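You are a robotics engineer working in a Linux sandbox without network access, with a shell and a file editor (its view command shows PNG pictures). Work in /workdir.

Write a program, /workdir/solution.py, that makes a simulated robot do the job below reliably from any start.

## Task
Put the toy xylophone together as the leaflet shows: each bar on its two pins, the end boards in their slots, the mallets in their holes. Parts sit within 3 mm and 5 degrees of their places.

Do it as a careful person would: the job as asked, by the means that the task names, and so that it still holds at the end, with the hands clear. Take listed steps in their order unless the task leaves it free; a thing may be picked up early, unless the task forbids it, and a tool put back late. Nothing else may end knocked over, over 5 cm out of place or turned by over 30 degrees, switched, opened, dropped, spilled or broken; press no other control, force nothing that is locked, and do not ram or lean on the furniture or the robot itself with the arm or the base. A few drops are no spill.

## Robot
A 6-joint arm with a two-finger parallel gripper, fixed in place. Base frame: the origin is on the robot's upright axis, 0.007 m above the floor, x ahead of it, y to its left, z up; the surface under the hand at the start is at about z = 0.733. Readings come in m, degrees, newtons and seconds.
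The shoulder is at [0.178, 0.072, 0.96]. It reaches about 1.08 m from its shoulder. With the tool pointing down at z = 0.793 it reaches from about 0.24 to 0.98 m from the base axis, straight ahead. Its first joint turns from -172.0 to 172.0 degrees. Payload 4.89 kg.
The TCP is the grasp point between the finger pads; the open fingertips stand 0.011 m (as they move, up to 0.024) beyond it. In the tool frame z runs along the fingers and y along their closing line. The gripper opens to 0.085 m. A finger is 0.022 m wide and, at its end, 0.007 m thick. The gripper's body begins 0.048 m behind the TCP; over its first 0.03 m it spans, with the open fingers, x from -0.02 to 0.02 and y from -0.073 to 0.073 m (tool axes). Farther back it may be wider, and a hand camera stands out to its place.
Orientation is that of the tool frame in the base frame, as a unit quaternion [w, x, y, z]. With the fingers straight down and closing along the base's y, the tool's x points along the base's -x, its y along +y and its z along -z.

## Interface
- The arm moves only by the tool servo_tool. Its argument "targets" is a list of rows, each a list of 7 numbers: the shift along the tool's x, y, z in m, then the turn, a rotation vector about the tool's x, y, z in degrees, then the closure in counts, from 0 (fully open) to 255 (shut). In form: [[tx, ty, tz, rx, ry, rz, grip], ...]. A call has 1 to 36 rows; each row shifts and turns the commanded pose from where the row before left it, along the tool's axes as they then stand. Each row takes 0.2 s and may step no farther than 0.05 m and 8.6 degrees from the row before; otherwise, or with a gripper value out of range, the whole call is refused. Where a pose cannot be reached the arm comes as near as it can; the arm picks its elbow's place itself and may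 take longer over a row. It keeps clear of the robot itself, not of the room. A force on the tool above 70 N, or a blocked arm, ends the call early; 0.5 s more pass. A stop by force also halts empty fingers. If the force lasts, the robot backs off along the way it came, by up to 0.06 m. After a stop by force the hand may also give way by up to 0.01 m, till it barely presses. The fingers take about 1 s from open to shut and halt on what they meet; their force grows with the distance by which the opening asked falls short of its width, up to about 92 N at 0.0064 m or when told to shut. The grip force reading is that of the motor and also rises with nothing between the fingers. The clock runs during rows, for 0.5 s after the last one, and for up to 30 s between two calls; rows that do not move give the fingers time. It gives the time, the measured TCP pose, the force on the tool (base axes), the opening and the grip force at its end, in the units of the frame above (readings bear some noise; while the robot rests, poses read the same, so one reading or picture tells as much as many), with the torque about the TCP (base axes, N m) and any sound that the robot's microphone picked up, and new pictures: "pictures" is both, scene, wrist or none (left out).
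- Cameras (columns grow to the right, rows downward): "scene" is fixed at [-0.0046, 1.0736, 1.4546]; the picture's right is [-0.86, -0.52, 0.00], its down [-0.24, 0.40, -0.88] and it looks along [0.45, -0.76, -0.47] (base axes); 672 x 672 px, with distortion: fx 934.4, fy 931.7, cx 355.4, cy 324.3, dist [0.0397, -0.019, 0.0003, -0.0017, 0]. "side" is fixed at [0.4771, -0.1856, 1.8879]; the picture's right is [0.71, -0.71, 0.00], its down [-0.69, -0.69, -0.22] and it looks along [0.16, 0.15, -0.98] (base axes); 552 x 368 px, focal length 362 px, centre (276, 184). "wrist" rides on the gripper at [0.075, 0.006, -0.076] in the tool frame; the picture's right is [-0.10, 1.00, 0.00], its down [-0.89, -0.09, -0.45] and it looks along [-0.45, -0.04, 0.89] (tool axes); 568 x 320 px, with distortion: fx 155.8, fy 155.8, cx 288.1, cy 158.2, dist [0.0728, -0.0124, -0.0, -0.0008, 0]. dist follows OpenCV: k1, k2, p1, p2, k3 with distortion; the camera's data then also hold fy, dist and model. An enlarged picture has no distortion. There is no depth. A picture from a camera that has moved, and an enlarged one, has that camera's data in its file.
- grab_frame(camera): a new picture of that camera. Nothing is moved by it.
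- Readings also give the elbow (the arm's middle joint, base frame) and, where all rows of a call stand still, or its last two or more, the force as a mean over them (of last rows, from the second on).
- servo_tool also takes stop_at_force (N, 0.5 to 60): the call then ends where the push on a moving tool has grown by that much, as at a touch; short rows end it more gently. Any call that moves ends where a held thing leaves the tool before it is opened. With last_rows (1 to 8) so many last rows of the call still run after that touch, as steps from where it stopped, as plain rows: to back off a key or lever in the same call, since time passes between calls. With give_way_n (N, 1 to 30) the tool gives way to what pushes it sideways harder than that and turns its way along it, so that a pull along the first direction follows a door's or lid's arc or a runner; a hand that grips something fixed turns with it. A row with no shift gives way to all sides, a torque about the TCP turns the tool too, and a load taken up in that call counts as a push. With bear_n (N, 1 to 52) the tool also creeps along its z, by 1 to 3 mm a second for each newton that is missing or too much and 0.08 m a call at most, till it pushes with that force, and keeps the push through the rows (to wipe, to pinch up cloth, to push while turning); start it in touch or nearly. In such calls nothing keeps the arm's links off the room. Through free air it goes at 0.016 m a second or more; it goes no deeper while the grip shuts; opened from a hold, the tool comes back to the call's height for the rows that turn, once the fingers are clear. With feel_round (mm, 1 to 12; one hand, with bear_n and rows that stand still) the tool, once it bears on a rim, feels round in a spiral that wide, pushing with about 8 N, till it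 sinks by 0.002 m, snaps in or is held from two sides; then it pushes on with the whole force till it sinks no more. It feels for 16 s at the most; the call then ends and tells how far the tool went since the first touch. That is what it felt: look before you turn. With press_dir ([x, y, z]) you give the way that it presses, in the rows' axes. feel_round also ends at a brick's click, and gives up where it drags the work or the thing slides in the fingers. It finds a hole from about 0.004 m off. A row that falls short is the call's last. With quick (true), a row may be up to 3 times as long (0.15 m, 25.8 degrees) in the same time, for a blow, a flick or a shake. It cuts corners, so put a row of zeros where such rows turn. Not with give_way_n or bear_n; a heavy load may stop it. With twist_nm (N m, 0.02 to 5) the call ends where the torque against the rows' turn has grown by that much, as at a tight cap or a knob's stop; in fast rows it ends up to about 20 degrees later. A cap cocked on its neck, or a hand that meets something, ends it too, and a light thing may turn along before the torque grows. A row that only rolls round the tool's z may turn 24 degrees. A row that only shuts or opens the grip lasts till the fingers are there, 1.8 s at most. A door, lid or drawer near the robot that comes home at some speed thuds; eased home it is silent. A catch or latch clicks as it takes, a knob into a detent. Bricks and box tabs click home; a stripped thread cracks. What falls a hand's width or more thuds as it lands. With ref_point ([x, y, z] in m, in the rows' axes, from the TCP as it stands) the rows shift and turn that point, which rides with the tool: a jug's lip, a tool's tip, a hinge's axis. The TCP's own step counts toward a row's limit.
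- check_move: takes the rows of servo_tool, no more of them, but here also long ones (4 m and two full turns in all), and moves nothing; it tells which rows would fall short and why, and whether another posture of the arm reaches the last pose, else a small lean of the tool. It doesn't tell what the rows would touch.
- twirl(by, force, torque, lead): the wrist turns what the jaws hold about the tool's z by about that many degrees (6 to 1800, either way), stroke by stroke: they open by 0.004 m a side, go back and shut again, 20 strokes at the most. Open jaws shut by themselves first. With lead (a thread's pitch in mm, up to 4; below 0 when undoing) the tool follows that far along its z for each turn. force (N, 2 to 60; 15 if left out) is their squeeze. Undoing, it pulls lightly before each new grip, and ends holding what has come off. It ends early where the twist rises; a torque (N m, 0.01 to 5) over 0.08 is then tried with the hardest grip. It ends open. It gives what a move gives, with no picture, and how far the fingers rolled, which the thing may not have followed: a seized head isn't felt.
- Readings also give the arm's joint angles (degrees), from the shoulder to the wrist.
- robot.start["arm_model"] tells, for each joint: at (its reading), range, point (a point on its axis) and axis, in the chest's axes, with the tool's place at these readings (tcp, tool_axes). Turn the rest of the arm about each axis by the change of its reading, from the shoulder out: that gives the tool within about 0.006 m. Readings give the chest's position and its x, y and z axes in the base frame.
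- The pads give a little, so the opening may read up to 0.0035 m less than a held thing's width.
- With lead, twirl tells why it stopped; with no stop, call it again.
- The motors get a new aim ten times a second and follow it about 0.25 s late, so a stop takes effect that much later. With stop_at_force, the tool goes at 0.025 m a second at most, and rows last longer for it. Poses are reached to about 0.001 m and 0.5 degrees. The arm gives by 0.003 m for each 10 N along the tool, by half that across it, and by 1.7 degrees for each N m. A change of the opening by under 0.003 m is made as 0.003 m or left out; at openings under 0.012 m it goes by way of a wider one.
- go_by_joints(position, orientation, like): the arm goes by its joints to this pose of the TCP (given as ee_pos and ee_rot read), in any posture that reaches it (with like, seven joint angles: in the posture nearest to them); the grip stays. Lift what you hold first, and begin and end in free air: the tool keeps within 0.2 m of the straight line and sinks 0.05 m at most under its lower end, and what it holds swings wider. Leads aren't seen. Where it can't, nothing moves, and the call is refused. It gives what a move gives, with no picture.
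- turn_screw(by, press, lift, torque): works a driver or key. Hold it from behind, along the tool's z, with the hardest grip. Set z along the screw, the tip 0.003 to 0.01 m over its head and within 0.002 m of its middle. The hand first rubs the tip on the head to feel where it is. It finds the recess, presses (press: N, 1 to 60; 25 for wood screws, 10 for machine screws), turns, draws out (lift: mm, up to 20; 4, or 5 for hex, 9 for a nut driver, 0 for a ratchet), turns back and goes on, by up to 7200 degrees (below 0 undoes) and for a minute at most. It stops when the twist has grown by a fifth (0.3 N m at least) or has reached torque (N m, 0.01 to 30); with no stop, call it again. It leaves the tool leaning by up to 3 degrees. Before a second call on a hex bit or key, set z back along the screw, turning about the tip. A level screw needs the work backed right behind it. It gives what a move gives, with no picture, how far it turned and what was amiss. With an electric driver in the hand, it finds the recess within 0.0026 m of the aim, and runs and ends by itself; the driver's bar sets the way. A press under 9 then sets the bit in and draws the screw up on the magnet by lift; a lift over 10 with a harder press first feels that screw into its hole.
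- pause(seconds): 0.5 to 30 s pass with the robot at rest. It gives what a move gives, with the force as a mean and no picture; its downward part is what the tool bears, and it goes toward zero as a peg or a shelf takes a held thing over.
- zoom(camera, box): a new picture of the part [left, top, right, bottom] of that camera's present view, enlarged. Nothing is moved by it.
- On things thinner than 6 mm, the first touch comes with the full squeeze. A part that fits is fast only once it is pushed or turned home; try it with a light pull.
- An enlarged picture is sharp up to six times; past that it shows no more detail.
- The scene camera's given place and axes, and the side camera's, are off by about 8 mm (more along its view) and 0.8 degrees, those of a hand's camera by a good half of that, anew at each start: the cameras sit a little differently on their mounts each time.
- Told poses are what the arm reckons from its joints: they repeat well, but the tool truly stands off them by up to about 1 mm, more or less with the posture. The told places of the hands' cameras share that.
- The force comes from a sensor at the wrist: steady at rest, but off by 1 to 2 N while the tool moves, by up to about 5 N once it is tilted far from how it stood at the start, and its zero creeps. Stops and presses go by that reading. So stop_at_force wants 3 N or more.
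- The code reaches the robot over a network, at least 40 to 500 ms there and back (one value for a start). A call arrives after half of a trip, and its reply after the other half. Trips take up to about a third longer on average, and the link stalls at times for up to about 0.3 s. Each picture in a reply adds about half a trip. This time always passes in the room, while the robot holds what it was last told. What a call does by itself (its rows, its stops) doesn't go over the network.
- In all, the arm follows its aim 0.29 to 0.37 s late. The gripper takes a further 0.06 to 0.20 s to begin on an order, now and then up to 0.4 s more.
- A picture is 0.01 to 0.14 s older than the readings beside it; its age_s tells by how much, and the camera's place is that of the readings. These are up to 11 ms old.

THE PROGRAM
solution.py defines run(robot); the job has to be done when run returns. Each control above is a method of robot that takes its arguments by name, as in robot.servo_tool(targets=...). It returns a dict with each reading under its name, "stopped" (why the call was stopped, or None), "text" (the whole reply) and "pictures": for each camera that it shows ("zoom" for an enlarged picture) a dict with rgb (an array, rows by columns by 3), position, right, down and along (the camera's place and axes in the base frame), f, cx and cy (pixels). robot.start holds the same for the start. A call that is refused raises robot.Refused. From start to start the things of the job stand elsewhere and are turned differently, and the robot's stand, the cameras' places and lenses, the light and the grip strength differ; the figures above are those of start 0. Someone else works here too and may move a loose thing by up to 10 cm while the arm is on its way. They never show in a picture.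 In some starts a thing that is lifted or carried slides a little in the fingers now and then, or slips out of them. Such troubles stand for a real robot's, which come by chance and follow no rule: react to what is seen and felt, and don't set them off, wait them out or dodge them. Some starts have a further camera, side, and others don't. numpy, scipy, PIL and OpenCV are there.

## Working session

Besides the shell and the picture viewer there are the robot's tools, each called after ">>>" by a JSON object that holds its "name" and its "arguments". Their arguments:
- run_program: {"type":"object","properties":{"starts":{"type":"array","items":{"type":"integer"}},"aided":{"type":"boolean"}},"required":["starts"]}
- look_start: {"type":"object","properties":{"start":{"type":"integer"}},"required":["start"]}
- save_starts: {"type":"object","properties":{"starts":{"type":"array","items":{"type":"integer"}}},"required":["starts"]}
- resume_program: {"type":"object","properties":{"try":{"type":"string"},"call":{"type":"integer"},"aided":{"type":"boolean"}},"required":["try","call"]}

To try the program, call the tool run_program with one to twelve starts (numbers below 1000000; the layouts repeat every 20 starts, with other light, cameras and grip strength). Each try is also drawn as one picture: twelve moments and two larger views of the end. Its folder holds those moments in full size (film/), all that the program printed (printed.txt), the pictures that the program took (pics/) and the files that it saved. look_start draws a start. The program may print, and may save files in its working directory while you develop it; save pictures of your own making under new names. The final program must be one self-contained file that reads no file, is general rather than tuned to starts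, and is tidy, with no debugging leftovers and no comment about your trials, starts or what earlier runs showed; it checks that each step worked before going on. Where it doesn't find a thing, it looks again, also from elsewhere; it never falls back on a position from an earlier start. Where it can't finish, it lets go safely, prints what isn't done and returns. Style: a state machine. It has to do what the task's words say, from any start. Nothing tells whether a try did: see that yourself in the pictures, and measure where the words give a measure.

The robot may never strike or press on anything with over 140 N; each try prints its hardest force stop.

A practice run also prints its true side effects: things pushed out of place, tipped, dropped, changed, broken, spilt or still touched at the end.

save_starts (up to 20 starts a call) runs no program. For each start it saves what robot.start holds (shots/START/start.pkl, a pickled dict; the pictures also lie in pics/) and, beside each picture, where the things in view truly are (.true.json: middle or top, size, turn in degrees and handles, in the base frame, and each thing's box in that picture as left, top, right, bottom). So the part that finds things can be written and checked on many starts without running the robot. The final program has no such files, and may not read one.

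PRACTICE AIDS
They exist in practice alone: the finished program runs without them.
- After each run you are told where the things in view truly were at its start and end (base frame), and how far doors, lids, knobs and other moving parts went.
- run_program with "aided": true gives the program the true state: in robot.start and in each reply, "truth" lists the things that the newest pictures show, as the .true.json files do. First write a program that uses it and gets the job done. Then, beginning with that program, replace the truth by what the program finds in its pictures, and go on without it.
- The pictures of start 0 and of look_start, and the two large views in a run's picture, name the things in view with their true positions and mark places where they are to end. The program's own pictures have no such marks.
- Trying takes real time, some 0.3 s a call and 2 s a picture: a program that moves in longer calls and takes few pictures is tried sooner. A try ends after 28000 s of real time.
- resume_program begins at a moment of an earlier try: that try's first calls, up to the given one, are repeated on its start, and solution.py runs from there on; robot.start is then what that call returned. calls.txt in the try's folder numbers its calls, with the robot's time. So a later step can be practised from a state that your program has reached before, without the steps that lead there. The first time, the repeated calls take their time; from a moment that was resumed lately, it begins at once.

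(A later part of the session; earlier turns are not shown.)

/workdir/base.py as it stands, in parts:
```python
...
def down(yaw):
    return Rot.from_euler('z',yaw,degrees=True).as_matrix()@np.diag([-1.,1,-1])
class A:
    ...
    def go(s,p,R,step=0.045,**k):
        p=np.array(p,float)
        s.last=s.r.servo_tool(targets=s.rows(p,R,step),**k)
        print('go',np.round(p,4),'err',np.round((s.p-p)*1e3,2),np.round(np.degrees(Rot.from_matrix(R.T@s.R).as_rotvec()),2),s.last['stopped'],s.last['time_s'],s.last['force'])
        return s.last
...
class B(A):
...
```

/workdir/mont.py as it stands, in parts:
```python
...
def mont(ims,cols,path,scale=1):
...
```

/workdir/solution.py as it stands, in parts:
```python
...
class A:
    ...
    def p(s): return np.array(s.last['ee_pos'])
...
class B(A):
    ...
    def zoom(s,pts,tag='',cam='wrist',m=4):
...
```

View /workdir/v/a.png

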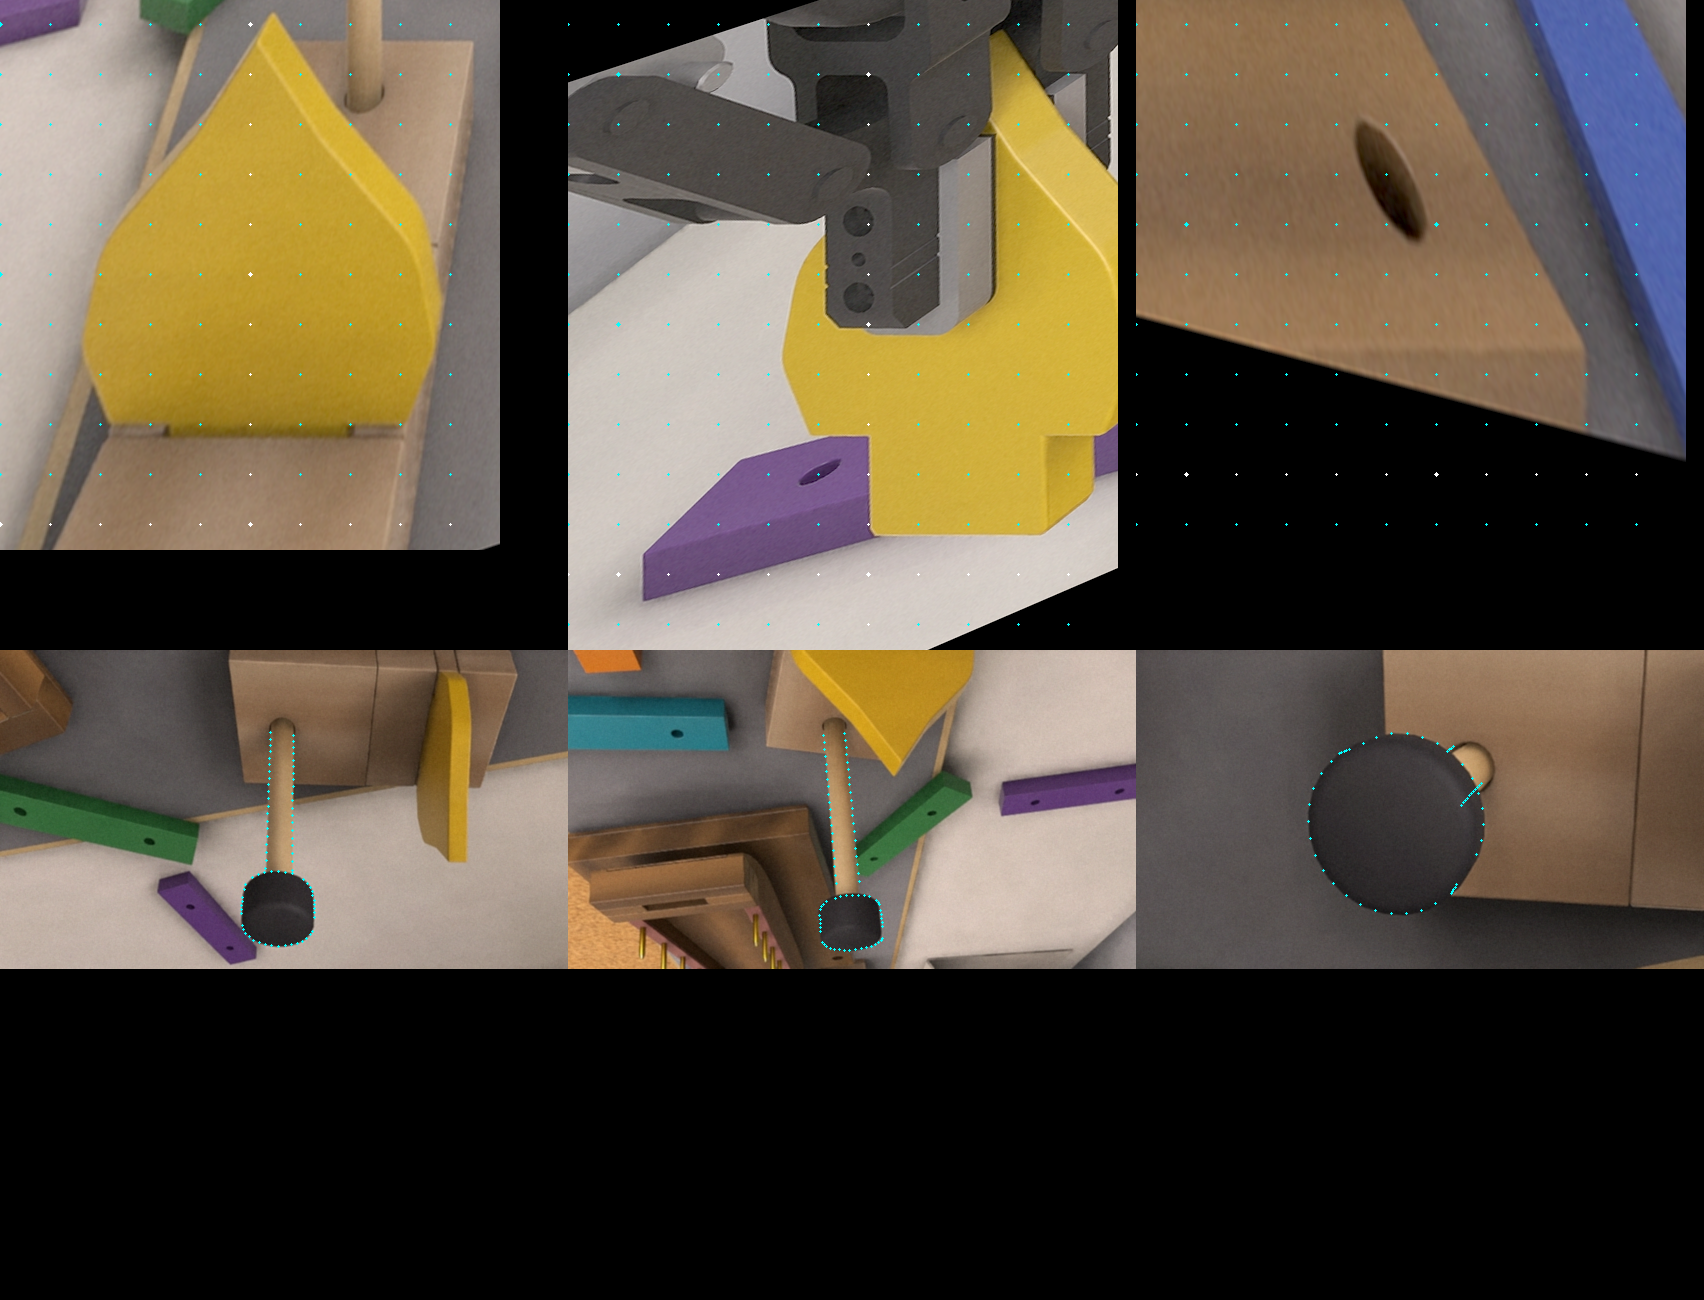

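```bash
cd /workdir; cat base.py > solution.py; cat >> solution.py <<'E'
def run(robot):
    a=B(robot)
    c=np.array([0.6,0.0,0.95])
    a.go(c,down(10))
    def step(row,**k):
        a.last=robot.servo_tool(targets=row if isinstance(row[0],list) else [row],**k)
        return f"{np.round((a.p-c)*1e3,1)} {a.last['ee_rot']} {a.last['joint angles']}"
    for i in range(12): print('x',step([0.0002,0,0,0,0,0,0]))
    for i in range(8): print('-x',step([-0.0002,0,0,0,0,0,0]))
    for i in range(10): print('y',step([0,0.0002,0,0,0,0,0]))
    for i in range(12): print('z',step([0,0,0.003,0,0,0,0]))
    for i in range(10): print('rz',step([0,0,0,0,0,0.1,0]))
    for i in range(10): print('rx',step([0,0,0,0.1,0,0,0]))
    a.go([0.42,0.1,0.80],down(0))
    for g in (0,60,120,150,180,255):
        a.grip=g; step([0,0,0,0,0,0,g]); a.go([0.42,0.1,0.765],down(0))
        step([[0,0,0.001,0,0,0,g]]*30,stop_at_force=4)
        print(g,a.last['grip_width'],a.p,a.last['force'],a.last['stopped'])
        r=robot.pause(seconds=0.5); print(r['ee_pos'],r['force'],r.get('mean force'))
        a.go([0.42,0.1,0.775],down(0))
    print(a.last['text'])
E
```

```text
(no output)
```

>>> {"name": "run_program", "arguments": {"starts": [0], "aided": true}}

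```text
start 0: the program ran to its end; ended at 105 s after 94 calls; force stops 0; side effects: none; picture: runs/004_start0/film.png
truly, at the start (base frame, m): xylophone body middle [0.596, 0.096, 0.789], turned -78.0 degrees; red xylophone bar middle [0.521, -0.204, 0.75], turned -42.0 degrees; orange xylophone bar middle [0.55, 0.431, 0.75], turned 6.0 degrees; yellow xylophone bar middle [0.675, -0.285, 0.75], turned 137.0 degrees; green xylophone bar middle [0.718, 0.22, 0.75], turned -27.0 degrees; teal xylophone bar middle [0.546, 0.323, 0.75], turned 90.0 degrees; blue xylophone bar middle [0.574, -0.098, 0.75], turned 72.0 degrees; purple xylophone bar middle [0.839, 0.254, 0.739], turned 103.0 degrees; pink xylophone bar middle [0.453, -0.351, 0.739], turned 67.0 degrees; gold end board middle [0.671, 0.42, 0.8], turned 81.0 degrees; toy mallet middle [0.659, 0.347, 0.818], turned 148.0 degrees; gold end board middle [0.71, -0.167, 0.8], turned -81.0 degrees; toy mallet middle [0.699, -0.095, 0.818], turned -156.0 degrees
truly, at the end (base frame, m): xylophone body middle [0.596, 0.096, 0.789], turned -78.0 degrees; red xylophone bar middle [0.521, -0.204, 0.75], turned -42.0 degrees; orange xylophone bar middle [0.55, 0.431, 0.75], turned 6.0 degrees; yellow xylophone bar middle [0.675, -0.285, 0.75], turned 137.0 degrees; green xylophone bar middle [0.718, 0.22, 0.75], turned -27.0 degrees; teal xylophone bar middle [0.546, 0.323, 0.75], turned 90.0 degrees; blue xylophone bar middle [0.574, -0.098, 0.75], turned 72.0 degrees; purple xylophone bar middle [0.839, 0.254, 0.739], turned 103.0 degrees; pink xylophone bar middle [0.453, -0.351, 0.739], turned 67.0 degrees; gold end board middle [0.671, 0.42, 0.8], turned 81.0 degrees; toy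 mallet middle [0.659, 0.347, 0.818], turned 148.0 degrees; gold end board middle [0.71, -0.167, 0.8], turned -81.0 degrees; toy mallet middle [0.699, -0.095, 0.818], turned -156.0 degrees; grey felt board middle [0.62, 0.107, 0.738], turned -85.0 degrees; holding block middle [0.705, -0.136, 0.757], turned 99.0 degrees; holding block middle [0.666, 0.388, 0.757], turned -99.0 degrees
in row 18: the force on the tool changed by as much as was asked; the commanded pose now lies on the row's line, as far along as the tool got
[0.4206, 0.0998, 0.7499] [-0.5, 0.4, 1.5] [-0.66, 0.53, 1.58]
go [0.42  0.1   0.775] err [-0.9  0.1  0.5] [ 0.   -0.46 -0.23] None 76.5 [0.1, 0.0, 0.5]
go [0.42  0.1   0.765] err [ 0.5 -0.6 -1. ] [-0.23  0.23 -0.23] None 78.7 [-0.4, -0.2, 0.4]
120 0.0452 [0.4211 0.0993 0.7541] [-1.1, 0.2, 0.9] stopped in row 13: the force on the tool changed by as much as was asked; the commanded pose now lies on the row's line, as far along as the tool got
[0.4211, 0.0993, 0.7541] [-0.7, 0.4, 0.0] [-0.72, 0.1, 0.15]
go [0.42  0.1   0.775] err [-1.4  0.5 -0.3] [ 0.34  0.   -0.23] None 83.7 [0.0, -0.4, 0.4]
go [0.42  0.1   0.765] err [ 0.3 -0.2  0. ] [-0.34 -0.11  0.34] None 85.9 [-0.4, 0.5, -0.3]
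150 0.0352 [0.4205 0.1    0.7553] [-0.7, -0.4, 0.5] stopped in row 12: the force on the tool changed by as much as was asked; the commanded pose now lies on the row's line, as far along as the tool got
[0.4205, 0.0999, 0.7553] [-1.2, -0.5, 0.4] [-0.71, -0.58, 0.45]
go [0.42  0.1   0.775] err [0.1 0.3 0. ] [ 0.34  0.   -0.23] None 90.8 [-0.4, 0.6, -0.1]
go [0.42  0.1   0.765] err [0.2 0.1 0.5] [-0.11  0.34 -0.23] None 92.9 [0.1, 0.0, 0.7]
180 0.0252 [0.4203 0.1001 0.7563] [-0.3, 0.1, 0.7] stopped in row 11: the force on the tool changed by as much as was asked; the commanded pose now lies on the row's line, as far along as the tool got
[0.4204, 0.1001, 0.7563] [-0.2, 0.3, 0.4] [-0.28, 0.25, 0.59]
go [0.42  0.1   0.775] err [-0.8 -0.1  0.2] [-0.46 -0.23  0.34] None 97.7 [-0.6, -0.1, 0.0]
go [0.42  0.1   0.765] err [0.  1.  0.1] [-0.11  0.34 -0.34] None 99.9 [-0.5, -0.5, -0.5]
255 0.0 [0.4203 0.1001 0.7562] [-1.0, -0.4, 0.9] stopped in row 11: the force on the tool changed by as much as was asked; the commanded pose now lies on the row's line, as far along as the tool got
[0.4204, 0.1001, 0.7562] [-0.5, -0.6, 0.3] [-0.5, -0.57, 0.41]
go [0.42  0.1   0.775] err [-0.4  0.1  0.1] [-0.11  0.11  0.23] None 104.7 [-0.3, 0.3, -0.5]
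time_s: 104.7
ee_pos: [0.4196, 0.1001, 0.7751]
ee_rot: [-0.001, 0.002, 1.0, 0.001]
force: [-0.3, 0.3, -0.5]
ft_torque: [-0.06, -0.04, 0.0]
grip_width: 0.0
grasp_force: 67.5
joint angles: [-5.6, 12.1, 0.0, 143.9, 156.0, 89.9, -5.3]
elbow: [0.1501, -0.0021, 1.3761]
joints allow a turn about the tool's z of: [180.0, -170.0]
chest position: [-0.0002, 0.0001, 0.96]
chest axes: [[1.0, 0.0, 0.0], [0.0, 1.0, 0.0], [0.0, 0.0, 1.0]]
```

```bash
cd /workdir; head -72 runs/004_start0/printed.txt | cut -c1-200 | sed 's/, / /g; s/  */ /g'
```

```text
go [0.6 0. 0.95] err [ 0.1 -0.2 -0.4] [-0.02 0.23 0.24] None 2.6 [-0.8 -0.8 0.2]
x [ 0. -0. 0.1] [-0.001 -0.084 0.996 0.0] [-14.4 10.6 0.0 107.6 118.1 90.0 -24.0]
x [ 0.1 -0.1 0.1] [-0.001 -0.084 0.996 0.0] [-14.4 10.6 0.0 107.6 118.1 90.0 -24.0]
x [ 0.1 -0.1 0.1] [-0.001 -0.084 0.996 0.0] [-14.4 10.6 0.0 107.6 118.1 90.0 -24.0]
x [ 0. -0.1 0.1] [-0.001 -0.084 0.996 0.0] [-14.4 10.6 0.0 107.6 118.1 90.0 -24.0]
x [ 0. -0.1 0.1] [-0.001 -0.084 0.996 0.0] [-14.4 10.6 0.0 107.6 118.1 90.0 -24.0]
x [-0.8 -0.7 0.3] [-0.001 -0.084 0.996 0.0] [-14.5 10.5 0.0 107.7 118.1 90.0 -24.1]
x [-0.8 -0.7 0.2] [-0.001 -0.085 0.996 0.0] [-14.4 10.5 0.0 107.7 118.1 90.0 -24.1]
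x [-0.8 -0.7 0.2] [-0.001 -0.085 0.996 0.0] [-14.4 10.5 0.0 107.7 118.1 90.0 -24.1]
x [-0.8 -0.7 0.2] [-0.001 -0.085 0.996 0.0] [-14.4 10.5 0.0 107.7 118.1 90.0 -24.1]
x [-0.8 -0.7 0.2] [-0.001 -0.085 0.996 0.0] [-14.4 10.5 0.0 107.7 118.1 90.0 -24.1]
x [-2.2 -0.2 0.3] [-0.001 -0.085 0.996 0.0] [-14.4 10.3 0.0 107.9 118.2 90.0 -24.1]
x [-2.2 -0.2 0.1] [-0.001 -0.085 0.996 0.0] [-14.4 10.3 0.0 107.9 118.1 90.0 -24.1]
-x [-2.2 -0.2 0.1] [-0.001 -0.085 0.996 0.0] [-14.4 10.3 0.0 107.9 118.1 90.0 -24.1]
-x [-2.2 -0.2 0.1] [-0.001 -0.085 0.996 0.0] [-14.4 10.3 0.0 107.9 118.1 90.0 -24.1]
-x [-0.7 -0.7 0.1] [-0.002 -0.085 0.996 0.0] [-14.4 10.5 0.0 107.7 118.1 90.0 -24.1]
-x [-0.7 -0.7 0.2] [-0.001 -0.085 0.996 0.0] [-14.4 10.5 0.0 107.7 118.1 90.0 -24.1]
-x [-0.7 -0.7 0.2] [-0.001 -0.085 0.996 0.0] [-14.4 10.5 0.0 107.7 118.1 90.0 -24.1]
-x [-0.7 -0.7 0.2] [-0.001 -0.085 0.996 0.0] [-14.4 10.5 0.0 107.7 118.1 90.0 -24.1]
-x [-0.7 -0.7 0.2] [-0.001 -0.085 0.996 0.0] [-14.4 10.5 0.0 107.7 118.1 90.0 -24.1]
-x [-0.7 -0.7 0.2] [-0.001 -0.085 0.996 0.0] [-14.4 10.5 0.0 107.7 118.1 90.0 -24.1]
y [ 0.2 -0.2 0.1] [-0.001 -0.085 0.996 0.0] [-14.4 10.6 0.0 107.6 118.1 90.0 -24.0]
y [ 0.2 -0.2 0.2] [-0.001 -0.085 0.996 0.0] [-14.4 10.6 0.0 107.6 118.1 90.0 -24.0]
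y [-0.4 0.8 0.1] [-0.001 -0.085 0.996 0.0] [-14.3 10.6 0.0 107.7 118.1 90.0 -23.9]
y [-0.4 0.8 0.1] [-0.001 -0.085 0.996 0.0] [-14.3 10.6 0.0 107.7 118.1 90.0 -23.9]
y [-0.5 0.8 0.1] [-0.001 -0.085 0.996 0.0] [-14.3 10.6 0.0 107.7 118.1 90.0 -23.9]
y [-0.5 0.8 0.1] [-0.001 -0.085 0.996 0.0] [-14.3 10.6 0.0 107.7 118.1 90.0 -23.9]
y [-0.5 0.8 0.1] [-0.001 -0.085 0.996 0.0] [-14.3 10.6 0.0 107.7 118.1 90.0 -23.9]
y [-0.5 0.8 0.1] [-0.001 -0.085 0.996 0.0] [-14.3 10.6 0.0 107.7 118.1 90.0 -23.9]
y [-0.8 1.5 0.1] [-0.001 -0.085 0.996 0.0] [-14.2 10.5 0.0 107.8 118.1 90.0 -23.9]
y [-0.8 1.5 0. ] [-0.001 -0.085 0.996 0.0] [-14.2 10.5 0.0 107.7 118.1 90.0 -23.9]
z [-1. 1.6 -3.1] [-0.002 -0.085 0.996 0.0] [-14.2 10.7 0.0 108.0 118.6 90.0 -23.9]
z [-0.9 1.7 -6.3] [-0.001 -0.085 0.996 0.0] [-14.2 10.9 0.0 108.3 119.0 90.0 -23.9]
z [-0.9 1.5 -9.4] [-0.001 -0.085 0.996 0.0] [-14.2 11.1 0.0 108.5 119.5 90.0 -23.9]
z [ -1.1 1.7 -12.4] [-0.001 -0.085 0.996 0.0] [-14.2 11.4 0.0 108.8 120.0 90.0 -23.9]
z [ -1. 1.7 -14.6] [-0.002 -0.085 0.996 0.0] [-14.2 11.5 0.0 108.9 120.3 90.0 -23.9]
z [ -0.9 1.5 -17.6] [-0.001 -0.085 0.996 0.0] [-14.2 11.7 0.0 109.2 120.8 90.0 -23.9]
z [ -1. 1.6 -20.9] [-0.001 -0.085 0.996 0.0] [-14.2 12.0 0.0 109.4 121.3 90.0 -23.9]
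z [ -0.8 1.5 -23.5] [-0.001 -0.085 0.996 0.0] [-14.2 12.2 0.0 109.6 121.7 90.0 -23.9]
z [ -1. 1.6 -26.6] [-0.002 -0.085 0.996 0.0] [-14.2 12.4 0.0 109.9 122.1 90.0 -23.9]
z [ -0.8 1.8 -29.9] [-0.001 -0.085 0.996 0.0] [-14.2 12.7 0.0 110.1 122.6 90.0 -23.9]
z [ -0.5 1.7 -33. ] [-0.001 -0.085 0.996 0.0] [-14.2 12.9 0.0 110.3 123.1 90.0 -23.9]
z [ -1. 1.5 -35.9] [-0.001 -0.085 0.996 0.0] [-14.2 13.2 0.0 110.6 123.6 90.0 -23.9]
rz [ -1. 1.5 -35.8] [-0.001 -0.085 0.996 0.0] [-14.2 13.1 0.0 110.5 123.6 90.0 -23.9]
rz [ -1. 1.5 -35.8] [-0.001 -0.085 0.996 0.0] [-14.2 13.1 0.0 110.5 123.6 90.0 -23.9]
rz [ -1. 1.5 -35.8] [-0.001 -0.085 0.996 0.0] [-14.2 13.1 0.0 110.5 123.6 90.0 -23.9]
rz [ -1. 1.5 -35.8] [-0.001 -0.085 0.996 0.0] [-14.2 13.1 0.0 110.5 123.6 90.0 -23.9]
rz [ -1. 1.5 -35.8] [-0.001 -0.085 0.996 0.0] [-14.2 13.1 0.0 110.5 123.6 90.0 -23.9]
rz [ -1. 1.5 -35.8] [-0.001 -0.079 0.997 0.0] [-14.2 13.1 0.0 110.5 123.6 90.0 -23.3]
rz [ -1. 1.5 -35.8] [-0.001 -0.08 0.997 0.0] [-14.2 13.1 0.0 110.5 123.6 90.0 -23.4]
rz [ -1. 1.5 -35.8] [-0.001 -0.08 0.997 0.0] [-14.2 13.1 0.0 110.5 123.6 90.0 -23.4]
rz [ -1. 1.5 -35.8] [-0.001 -0.08 0.997 0.0] [-14.2 13.1 0.0 110.5 123.6 90.0 -23.4]
rz [ -1. 1.5 -35.8] [-0.001 -0.08 0.997 0.0] [-14.2 13.1 0.0 110.5 123.6 90.0 -23.4]
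rx [ -1. 1.5 -35.8] [-0.001 -0.08 0.997 0.0] [-14.2 13.1 0.0 110.5 123.6 90.0 -23.4]
rx [ -1. 1.5 -35.8] [-0.001 -0.08 0.997 0.0] [-14.2 13.1 0.0 110.5 123.6 90.0 -23.4]
rx [ -1.2 1.5 -35.9] [0.0 -0.079 0.997 -0.004] [-14.0 13.1 0.0 110.8 124.0 90.4 -23.2]
rx [ -1. 1.6 -35.8] [0.0 -0.08 0.997 -0.004] [-14.0 13.1 0.0 110.8 124.0 90.4 -23.2]
rx [ -1. 1.6 -35.8] [0.0 -0.08 0.997 -0.004] [-14.0 13.1 0.0 110.8 124.0 90.4 -23.2]
rx [ -1. 1.6 -35.8] [0.0 -0.08 0.997 -0.004] [-14.0 13.1 0.0 110.8 124.0 90.4 -23.2]
rx [ -1. 1.6 -35.8] [0.0 -0.08 0.997 -0.004] [-14.0 13.1 0.0 110.8 124.0 90.4 -23.2]
rx [ -1. 1.6 -35.8] [0.0 -0.08 0.997 -0.004] [-14.0 13.1 0.0 110.8 124.0 90.4 -23.2]
rx [ -1.1 1.6 -35.8] [0.002 -0.079 0.997 -0.008] [-13.9 13.0 0.0 111.0 124.5 90.7 -23.0]
rx [ -1.1 1.6 -35.8] [0.002 -0.08 0.997 -0.008] [-13.9 13.0 0.0 111.0 124.5 90.7 -23.0]
go [0.42 0.1 0.8 ] err [0.2 0.9 0.5] [ 0.34 -0.11 0.34] None 59.1 [-0.8 0.1 -0.1]
go [0.42 0.1 0.765] err [-0.4 0.2 -0.7] [-0.23 0.23 -0.23] None 60.9 [-0.2 -0.1 0.6]
0 0.0853 [0.4199 0.1003 0.7431] [0.2 0.3 0.9] stopped in row 24: the force on the tool changed by as much as was asked; the commanded pose now lies on the row's line as far along as the tool got
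[0.4199 0.1003 0.7431] [0.2 0.2 0.5] [0.06 0.23 0.72]
go [0.42 0.1 0.775] err [-0.3 0.3 -0.3] [ 0.34 -0.11 0.34] None 68.3 [-0.2 0.0 -0.7]
go [0.42 0.1 0.765] err [ 0.4 -0.6 0.4] [-0.23 0.23 -0.23] None 70.4 [-0.6 0.2 0.6]
60 0.0652 [0.4205 0.0998 0.7499] [-0.5 0.5 2.3] stopped in row 18: the force on the tool changed by as much as was asked; the commanded pose now lies on the row's line as far along as the tool got
[0.4206 0.0998 0.7499] [-0.5 0.4 1.5] [-0.66 0.53 1.58]
go [0.42 0.1 0.775] err [-0.9 0.1 0.5] [ 0. -0.46 -0.23] None 76.5 [0.1 0.0 0.5]
```

```bash
cd /workdir; mkdir -p src; cat > src/a_head.py <<'E'
"""Puts the toy xylophone together: eight bars, two end boards, two mallets.

Everything is measured with the hand camera, by fitting edge models of the parts to
enlarged pictures. Poses are 4x4 matrices in the base frame; lengths are in metres,
except the kit's own shapes, which are in millimetres at a scale that is measured.
"""
import itertools

import cv2
import numpy as np
from scipy.optimize import linear_sum_assignment
from scipy.spatial import cKDTree
from scipy.spatial.transform import Rotation

MM = 0.001
UP = np.array([0.0, 0.0, 1.0])


class Trouble(Exception):
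    """A step did not work."""


# ------------------------------------------------------------------ geometry

def pose(position=(0, 0, 0), rotation=np.eye(3)):
    matrix = np.eye(4)
    matrix[:3, :3], matrix[:3, 3] = rotation, position
    return matrix


def turn(x=0.0, y=0.0, z=0.0):
    """Rotation matrix of a rotation vector in degrees."""
    return cv2.Rodrigues(np.radians([x, y, z]))[0]


def turn_of(rotation):
    return Rotation.from_matrix(rotation[:3, :3]).as_rotvec(degrees=True)


def inverse(frame):
    return pose(-frame[:3, :3].T @ frame[:3, 3], frame[:3, :3].T)


def carry(frame, points):
    return np.asarray(points, float) @ frame[:3, :3].T + frame[:3, 3]


def shifted(frame, offset):
    return pose(frame[:3, 3] + offset, frame[:3, :3])


def unit(vector):
    return vector / np.maximum(np.linalg.norm(vector, axis=-1, keepdims=True), 1e-12)


def wrap(angle, period=360.0):
    return (angle + period / 2) % period - period / 2


def heading(vector):
    return np.degrees(np.arctan2(vector[1], vector[0]))


def angle_between(a, b):
    return np.degrees(np.arccos(np.clip(unit(a) @ unit(b), -1, 1)))


def hand_rotation(yaw, lean=(0.0, 0.0)):
    """Fingers down, camera looking toward yaw, the tips leaned toward base x and y."""
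    return turn(lean[1], -lean[0]) @ turn(z=yaw) @ np.diag([-1.0, 1.0, -1.0])


def hand_angles(frame):
    """Yaw and lean of a hand pose, the yaw on the branch that the wrist can take."""
    fingers = frame[:3, 2]
    lean = unit(fingers[:2]) * angle_between(fingers, -UP)
    yaw = heading(-turn(lean[1], -lean[0]).T @ frame[:3, 0])
    middle = heading(frame[:3, 3]) - 12
    return np.array([middle + wrap(yaw - middle), *lean])

E
cat > src/b_arm.py <<'E'

# ------------------------------------------------------------------ the arm

FULL_OPENING = 0.0853


def finger_reach(opening):
    """How far the fingertips stand beyond the TCP; they swing on 57 mm links."""
    return -0.0332 + np.sqrt(0.0571 ** 2 - (opening / 2 - 0.0058) ** 2)


class Arm:
    """Moves the hand through absolute poses and keeps the latest readings."""

    def __init__(self, robot):
        self.robot = robot
        self.reading = robot.start
        self.aim = self.hand
        self.closure = 0

    @property
    def hand(self):
        w, x, y, z = self.reading["ee_rot"]
        return pose(self.reading["ee_pos"], Rotation.from_quat([x, y, z, w]).as_matrix())

    @property
    def opening(self):
        return self.reading["grip_width"]

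    def send(self, rows, **options):
        """Runs rows; tells whether they ran to their end."""
        targets = [[*map(float, row), self.closure] for row in rows]
        self.reading = self.robot.servo_tool(targets=targets, **options)
        for row in rows:
            self.aim = self.aim @ pose(row[:3], turn(*row[3:]))
        hand = self.hand
        if self.reading["stopped"]:
            self.aim = hand
            return False
        # The motors take their aim in coarse steps: the true aim lies this near the hand.
        offset = np.clip(self.aim[:3, 3] - hand[:3, 3], -0.7 * MM, 0.7 * MM)
        twist = np.clip(turn_of(self.aim @ inverse(hand)), -0.35, 0.35)
        self.aim = pose(hand[:3, 3] + offset, turn(*twist) @ hand[:3, :3])
        return True

    def path(self, goals, step):
        poses, start = [], self.aim
        for goal in goals:
            way = goal[:3, 3] - start[:3, 3]
            first, last = hand_angles(start), hand_angles(goal)
            count = int(max(np.linalg.norm(way) / step, np.abs(last - first).sum() / 8)) + 1
            for share in np.arange(1, count + 1) / count:
                yaw, *lean = first + share * (last - first)
                poses.append(pose(start[:3, 3] + share * way, hand_rotation(yaw, lean)))
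            start = goal
        return poses

    def move(self, *goals, step=0.04, **options):
        """Goes through the goals on straight lines; tells whether nothing stopped it."""
        poses = [self.aim] + self.path(goals, step)
        steps = [inverse(a) @ b for a, b in zip(poses, poses[1:])]
        rows = [[*s[:3, 3], *turn_of(s)] for s in steps]
        return all(self.send(rows[i:i + 36], **options) for i in range(0, len(rows), 36))

    def set_opening(self, opening, wait=True):
        self.closure = int(np.clip(round(255 * (1 - opening / FULL_OPENING)), 0, 255))
        if wait:
            self.send([[0] * 6])

E
cat > src/c_eye.py <<'E'

# ------------------------------------------------------------------ the hand camera

def camera_pose(picture):
    axes = np.column_stack([picture["right"], picture["down"], picture["along"]])
    return pose(picture["position"], Rotation.from_matrix(axes).as_matrix())


class View:
    """An enlarged picture of the hand camera, which is free of distortion."""

    def __init__(self, eye, picture):
        self.eye = eye
        self.rgb = np.asarray(picture["rgb"], np.uint8)
        self.told = camera_pose(picture)
        self.focal = picture["f"]
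        self.centre = np.array([picture["cx"], picture["cy"]]) - 0.5
        self.size = np.array(self.rgb.shape[1::-1])
        lab = cv2.cvtColor(self.rgb.astype(np.float32) / 255, cv2.COLOR_RGB2Lab)
        self.lab = cv2.GaussianBlur(lab, (0, 0), 0.7)

    @property
    def camera(self):
        return self.told @ self.eye.correction

    @property
    def hand(self):
        return self.told @ inverse(self.eye.told_mount)

    def pixels(self, local):
        return local[..., :2] / np.maximum(local[..., 2:], 0.01) * self.focal + self.centre

    def project(self, points):
        return self.pixels(carry(inverse(self.camera), points))

    def shows(self, pixels, margin=3):
        return np.all((pixels > margin) & (pixels < self.size - 1 - margin), axis=-1)

    def rays(self, pixels):
        plane = (np.asarray(pixels, float) - self.centre) / self.focal
        return unit(np.concatenate([plane, np.ones_like(plane[..., :1])], -1)) @ self.camera[:3, :3].T

    def on_level(self, pixels, height):
        """Where the pixels' rays meet a level plane."""
        rays, origin = self.rays(pixels), self.camera[:3, 3]
        return origin + rays * (height - origin[2]) / np.minimum(rays[..., 2:], -0.05)


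class Eye:
    """Takes views, and holds the measured error of the camera's told mount."""

    def __init__(self, arm):
        self.arm = arm
        self.lens = arm.robot.grab_frame(camera="wrist")["pictures"]["wrist"]
        self.told_mount = inverse(arm.hand) @ camera_pose(self.lens)
        self.correction = np.eye(4)

    @property
    def mount(self):
        return self.told_mount @ self.correction

    def stand(self, target, distance, rotation):
        """The hand pose that has the target this far from the camera, clear of the fingers."""
        sight = self.mount[:3, 3] + distance * unit(np.array([-0.25, 0.0, 1.0]))
        return pose(target - rotation @ sight, rotation)

    def look(self, points):
        """A view that takes in these points, as far as the camera sees them."""
        lens = self.lens
        local = carry(inverse(self.arm.hand @ self.mount), points)
        plane = np.clip(local[:, :2] / np.maximum(local[:, 2:], 0.01), [-1.4, -1.0], [1.4, 1.0])
        k1, k2 = lens.get("dist", (0, 0))[:2]
        radius = np.minimum((plane ** 2).sum(1, keepdims=True), 2.0)
        pixels = plane * (1 + k1 * radius + k2 * radius ** 2) * lens["f"] + [lens["cx"], lens["cy"]]
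        size = np.array(lens["rgb"].shape[1::-1])
        low, high = np.clip([pixels.min(0) - 2, pixels.max(0) + 2], 0, size)
        half = np.maximum(high - low, size / 6) / 2
        middle = np.clip((low + high) / 2, half, size - half)
        box = [int(round(value)) for value in (*(middle - half), *(middle + half))]
        return View(self, self.arm.robot.zoom(camera="wrist", box=box)["pictures"]["zoom"])

    def look_ahead(self):
        """A wide view of all that lies in front of the fingers."""
        corners = self.mount[:3, 3] + np.array([[0.16, 0, 1], [-0.75, 0, 1]])
        return self.look(carry(self.arm.hand, corners))

E
cat > src/recorder.py <<'E'

import pickle as _pickle
class _Recorder:
    def __init__(s, robot):
        s._r = robot; s.start = robot.start; s.Refused = robot.Refused
        s._f = open('log.pkl', 'wb'); s._n = 0
        s._put('start', {}, robot.start)
    def _put(s, name, args, reply):
        r = dict(reply)
        r['pictures'] = {c: {**p, 'rgb': cv2.imencode('.png', np.asarray(p['rgb']))[1] if name == 'start' else None} for c, p in (reply.get('pictures') or {}).items()}
        _pickle.dump((name, args, r), s._f); s._f.flush()
    def __getattr__(s, name):
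        def call(**k):
            r = getattr(s._r, name)(**k); s._n += 1; s._put(name, k, r)
            if r.get('truth'): s.truth = r['truth']
            return r
        return call
E
cat > src/collect.py <<'E'
def run(robot):
    robot=_Recorder(robot)
    arm=Arm(robot); eye=Eye(arm)
    b=[t for t in robot.start['truth'] if 'body' in t['name']][0]
    arm.move(pose([*arm.hand[:2,3],1.12],hand_rotation(0)))
    for i,(x,lean) in enumerate(((0.42,0),(0.60,0),(0.78,10))):
        for y in (-0.42,-0.14,0.14,0.42)[::(-1)**i]:
            arm.move(pose([x,y,1.12],hand_rotation(0,(lean,0)))); eye.look_ahead()
    c=np.array(b['centre']); F=pose(c,turn(z=b['yaw']))
    pts=carry(F,np.array(list(itertools.product((-.5,.5),repeat=3)))*b['size']*[1,1,.6])
    y=b['yaw']+90
    for yaw,lean,d in ((0,(-32,0),.26),(-75,(0,-22),.33),(0,(25,0),.24),(75,(0,22),.33),(0,(0,0),.22)):
        G=eye.stand(c,d,hand_rotation(y+yaw,lean))
        arm.move(G); eye.look(pts); print(np.round(arm.hand[:3,3]-G[:3,3],4),np.round(G[:3,3],2))
E
cat src/a_head.py src/b_arm.py src/c_eye.py src/recorder.py src/collect.py > solution.py; df -h /workdir | tail -1
```

```text
/dev/vda        252G  1.5G   80G   2% /
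```

>>> {"name": "run_program", "arguments": {"starts": [29,30], "aided": true}}

```text
start 29: the program ran to its end; ended at 54 s after 36 calls; force stops 0; side effects: none; picture: runs/005_start29/film.png
truly, at the start (base frame, m): xylophone body middle [0.759, 0.005, 0.8], turned -72.0 degrees; red xylophone bar middle [1.03, 0.005, 0.749], turned -177.0 degrees; orange xylophone bar middle [1.016, 0.227, 0.749], turned 179.0 degrees; yellow xylophone bar middle [0.736, 0.209, 0.76], turned -86.0 degrees; green xylophone bar middle [0.873, -0.411, 0.759], turned 10.0 degrees; teal xylophone bar middle [0.638, 0.336, 0.76], turned -158.0 degrees; blue xylophone bar middle [0.733, -0.225, 0.76], turned 128.0 degrees; purple xylophone bar middle [0.725, -0.327, 0.76], turned -19.0 degrees; pink xylophone bar middle [0.905, 0.111, 0.76], turned 16.0 degrees; gold end board middle [0.855, 0.294, 0.812], turned 102.0 degrees; toy mallet middle [0.87, 0.22, 0.83], turned -151.0 degrees; gold end board middle [0.91, -0.303, 0.812], turned -79.0 degrees; toy mallet middle [0.896, -0.229, 0.83], turned -180.0 degrees
truly, at the end (base frame, m): xylophone body middle [0.759, 0.005, 0.8], turned -72.0 degrees; red xylophone bar middle [1.03, 0.005, 0.749], turned -177.0 degrees; orange xylophone bar middle [1.016, 0.227, 0.749], turned 179.0 degrees; yellow xylophone bar middle [0.736, 0.209, 0.76], turned -86.0 degrees; green xylophone bar middle [0.873, -0.411, 0.759], turned 10.0 degrees; teal xylophone bar middle [0.638, 0.336, 0.76], turned -158.0 degrees; blue xylophone bar middle [0.733, -0.225, 0.76], turned 128.0 degrees; purple xylophone bar middle [0.725, -0.327, 0.76], turned -19.0 degrees; pink xylophone bar middle [0.905, 0.111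, 0.76], turned 16.0 degrees; gold end board middle [0.855, 0.294, 0.812], turned 102.0 degrees; toy mallet middle [0.87, 0.22, 0.83], turned -151.0 degrees; gold end board middle [0.91, -0.303, 0.812], turned -79.0 degrees; toy mallet middle [0.896, -0.229, 0.83], turned -180.0 degrees; grey felt board middle [0.787, -0.006, 0.748], turned -85.0 degrees; holding block middle [0.861, 0.262, 0.767], turned -78.0 degrees; holding block middle [0.904, -0.271, 0.767], turned 101.0 degrees
[-0.0269  0.1182  0.0502] [0.86 0.01 0.94]
[-0.0008  0.0023  0.002 ] [0.76 0.1  1.02]
[-0.0008 -0.0003  0.0008] [0.71 0.01 0.95]
[-0.0013  0.0007  0.0014] [ 0.76 -0.09  1.02]
[-0.0005 -0.      0.0003] [0.78 0.01 0.94]

start 30: the program ran to its end; ended at 49 s after 36 calls; force stops 0; side effects: none; picture: runs/005_start30/film.png
truly, at the start (base frame, m): xylophone body middle [0.749, -0.012, 0.805], turned -100.0 degrees; red xylophone bar middle [0.924, -0.099, 0.763], turned 3.0 degrees; orange xylophone bar middle [0.689, 0.325, 0.767], turned 15.0 degrees; yellow xylophone bar middle [0.735, 0.214, 0.767], turned 100.0 degrees; green xylophone bar middle [0.702, -0.397, 0.767], turned 97.0 degrees; teal xylophone bar middle [0.904, 0.393, 0.767], turned 30.0 degrees; blue xylophone bar middle [0.609, -0.225, 0.765], turned 115.0 degrees; purple xylophone bar middle [0.947, 0.079, 0.763], turned -23.0 degrees; pink xylophone bar middle [0.707, -0.323, 0.767], turned 134.0 degrees; gold end board middle [0.912, 0.285, 0.816], turned 65.0 degrees; toy mallet middle [0.883, 0.22, 0.834], turned -93.0 degrees; gold end board middle [0.836, -0.332, 0.816], turned -89.0 degrees; toy mallet middle [0.835, -0.26, 0.834], turned -165.0 degrees; grey felt board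 middle [0.784, -0.006, 0.755], turned -97.0 degrees
truly, at the end (base frame, m): xylophone body middle [0.749, -0.012, 0.805], turned -100.0 degrees; red xylophone bar middle [0.924, -0.099, 0.763], turned 3.0 degrees; orange xylophone bar middle [0.689, 0.325, 0.767], turned 15.0 degrees; yellow xylophone bar middle [0.735, 0.214, 0.767], turned 100.0 degrees; green xylophone bar middle [0.702, -0.397, 0.767], turned 97.0 degrees; teal xylophone bar middle [0.904, 0.393, 0.767], turned 30.0 degrees; blue xylophone bar middle [0.609, -0.225, 0.765], turned 115.0 degrees; purple xylophone bar middle [0.947, 0.079, 0.763], turned -23.0 degrees; pink xylophone bar middle [0.707, -0.323, 0.767], turned 134.0 degrees; gold end board middle [0.912, 0.285, 0.816], turned 65.0 degrees; toy mallet middle [0.883, 0.22, 0.834], turned -93.0 degrees; gold end board middle [0.836, -0.332, 0.816], turned -89.0 degrees; toy mallet middle [0.835, -0.26, 0.834], turned -165.0 degrees; grey felt board middle [0.784, -0.006, 0.755], turned -97.0 degrees; holding block middle [0.835, -0.301, 0.774], turned 91.0 degrees; holding block middle [0.9, 0.257, 0.774], turned -115.0 degrees
[-0.023   0.116   0.0479] [ 0.86 -0.01  0.94]
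[-0.0004 -0.0002  0.0004] [0.75 0.08 1.03]
[ 0.0005 -0.0004  0.    ] [ 0.71 -0.01  0.96]
[ 0.0004 -0.0003 -0.0005] [ 0.75 -0.1   1.03]
[0.     0.0002 0.0003] [ 0.78 -0.01  0.94]
```

```bash
cd /workdir; ls runs; ls runs/*start29/pics | head -12; cat > logs.py <<'E'
import pickle,glob,cv2,numpy as np,os
def load(d):
    if not os.path.isdir(str(d)): d=sorted(glob.glob(f'/workdir/runs/{int(d):03d}_*'))[0]
    out=[]
    with open(d+'/log.pkl','rb') as f:
        while True:
            try: out.append(pickle.load(f))
            except EOFError: break
    files=sorted((f for f in glob.glob(d+'/pics/*.png') if not os.path.basename(f).startswith('000_')),key=lambda f:int(os.path.basename(f).split('_')[0]))
    k=0
    for name,a,r in out:
        for c,p in r['pictures'].items():
            if name=='start': p['rgb']=cv2.imdecode(p['rgb'],1)
            else:
                assert c in files[k],(c,files[k]); p['rgb']=cv2.imread(files[k])[...,::-1].copy(); p['file']=files[k]; k+=1
    return out
def truth_of(log):
    T={}
    for n,a,r in log:
        for t in r.get('truth') or []: T[t['name'],tuple(np.round(t['centre'],1)) if 'bar' not in t['name'] else 0]=t
    return list(T.values())
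E
python3 -c "
from logs import *; from mont import *
import glob
L=load(glob.glob('runs/*start29')[0])
P=[r['pictures']['zoom'] for n,a,r in L if n=='zoom']
print([p['f'] for p in P])
ims=[p['rgb'] for p in P]; ims[4:8]=ims[4:8][::-1]
mont(ims,4,'v/a.png',0.85)
"
```

```text
002_start1
003_start0
004_start0
005_start29
005_start30
000_scene.json
000_scene.png
000_side.json
000_side.png
000_wrist.json
000_wrist.png
001_wrist.json
001_wrist.png
005_zoom.json
005_zoom.png
007_zoom.json
007_zoom.png
[379.2, 379.2, 379.2, 379.2, 379.2, 379.2, 379.2, 379.2, 379.2, 379.2, 379.2, 379.2, 366.9, 376.9, 242.9, 379.7, 250.0]
```

View /workdir/v/a.png

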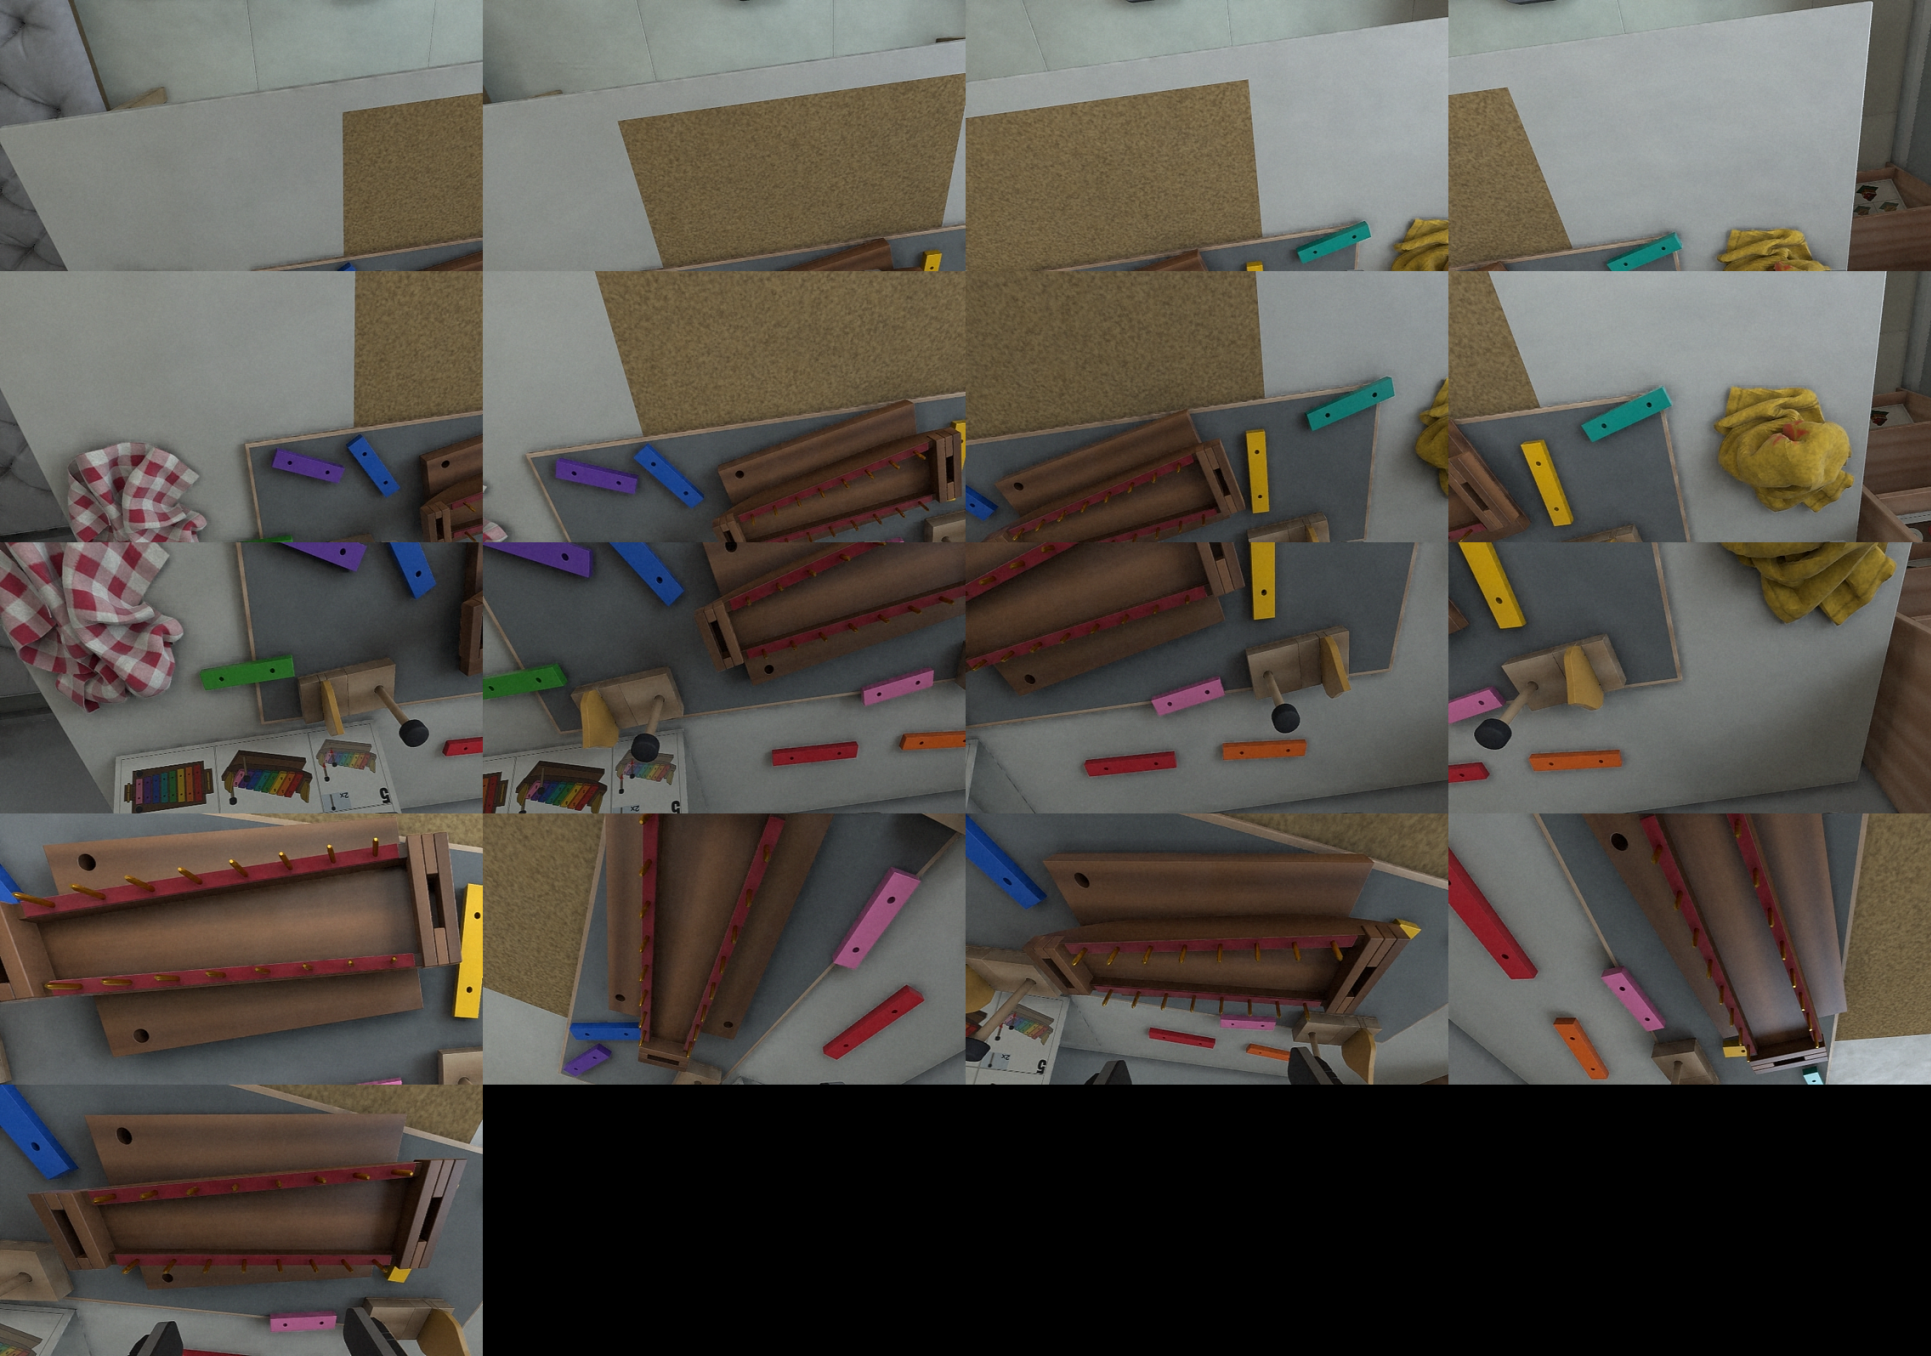

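```bash
cd /workdir; python3 - <<'E'
s=open('src/b_arm.py').read()
s=s.replace('''        rows = [[*s[:3, 3], *turn_of(s)] for s in steps]
''','''        rows = [[*s[:3, 3], *turn_of(s)] for s in steps] + [[0] * 6] * 2
''')
open('src/b_arm.py','w').write(s)
E
cat > src/collect.py <<'E'
def run(robot):
    robot=_Recorder(robot)
    arm=Arm(robot); eye=Eye(arm)
    b=[t for t in robot.start['truth'] if 'body' in t['name']][0]
    arm.move(pose([*arm.hand[:2,3],1.12],hand_rotation(0)))
    for i,(x,lean) in enumerate(((0.42,0),(0.55,0),(0.68,0),(0.78,8))):
        for y in (-0.42,-0.14,0.14,0.42)[::(-1)**i]:
            G=pose([x,y,1.12],hand_rotation(0,(lean,0)))
            arm.move(G); eye.look_ahead()
            if np.abs(arm.hand[:3,3]-G[:3,3]).max()>0.0015: print(x,y,np.round(arm.hand[:3,3]-G[:3,3],4))
    c=np.array(b['centre']); F=pose(c,turn(z=b['yaw']))
    pts=carry(F,np.array(list(itertools.product((-.5,.5),repeat=3)))*b['size']*[1,1,.6])
    y=b['yaw']+90
    for yaw,lean,d in ((0,(0,30),.30),(80,(0,0),.33),(0,(25,0),.26),(-80,(0,0),.33),(0,(0,-30),.30),(0,(0,0),.22)):
        G=eye.stand(c,d,hand_rotation(y+yaw,lean))
        arm.move(G); eye.look(pts)
        if np.abs(arm.hand[:3,3]-G[:3,3]).max()>0.0015: print(yaw,lean,np.round(arm.hand[:3,3]-G[:3,3],4))
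    arm.set_opening(0.04)
    eye.look(carry(arm.hand,np.array(list(itertools.product((-.012,.012),(-.03,.03),(-.018,.025))))))
E
cat src/a_head.py src/b_arm.py src/c_eye.py src/recorder.py src/collect.py > solution.py
```

```text
(no output)
```

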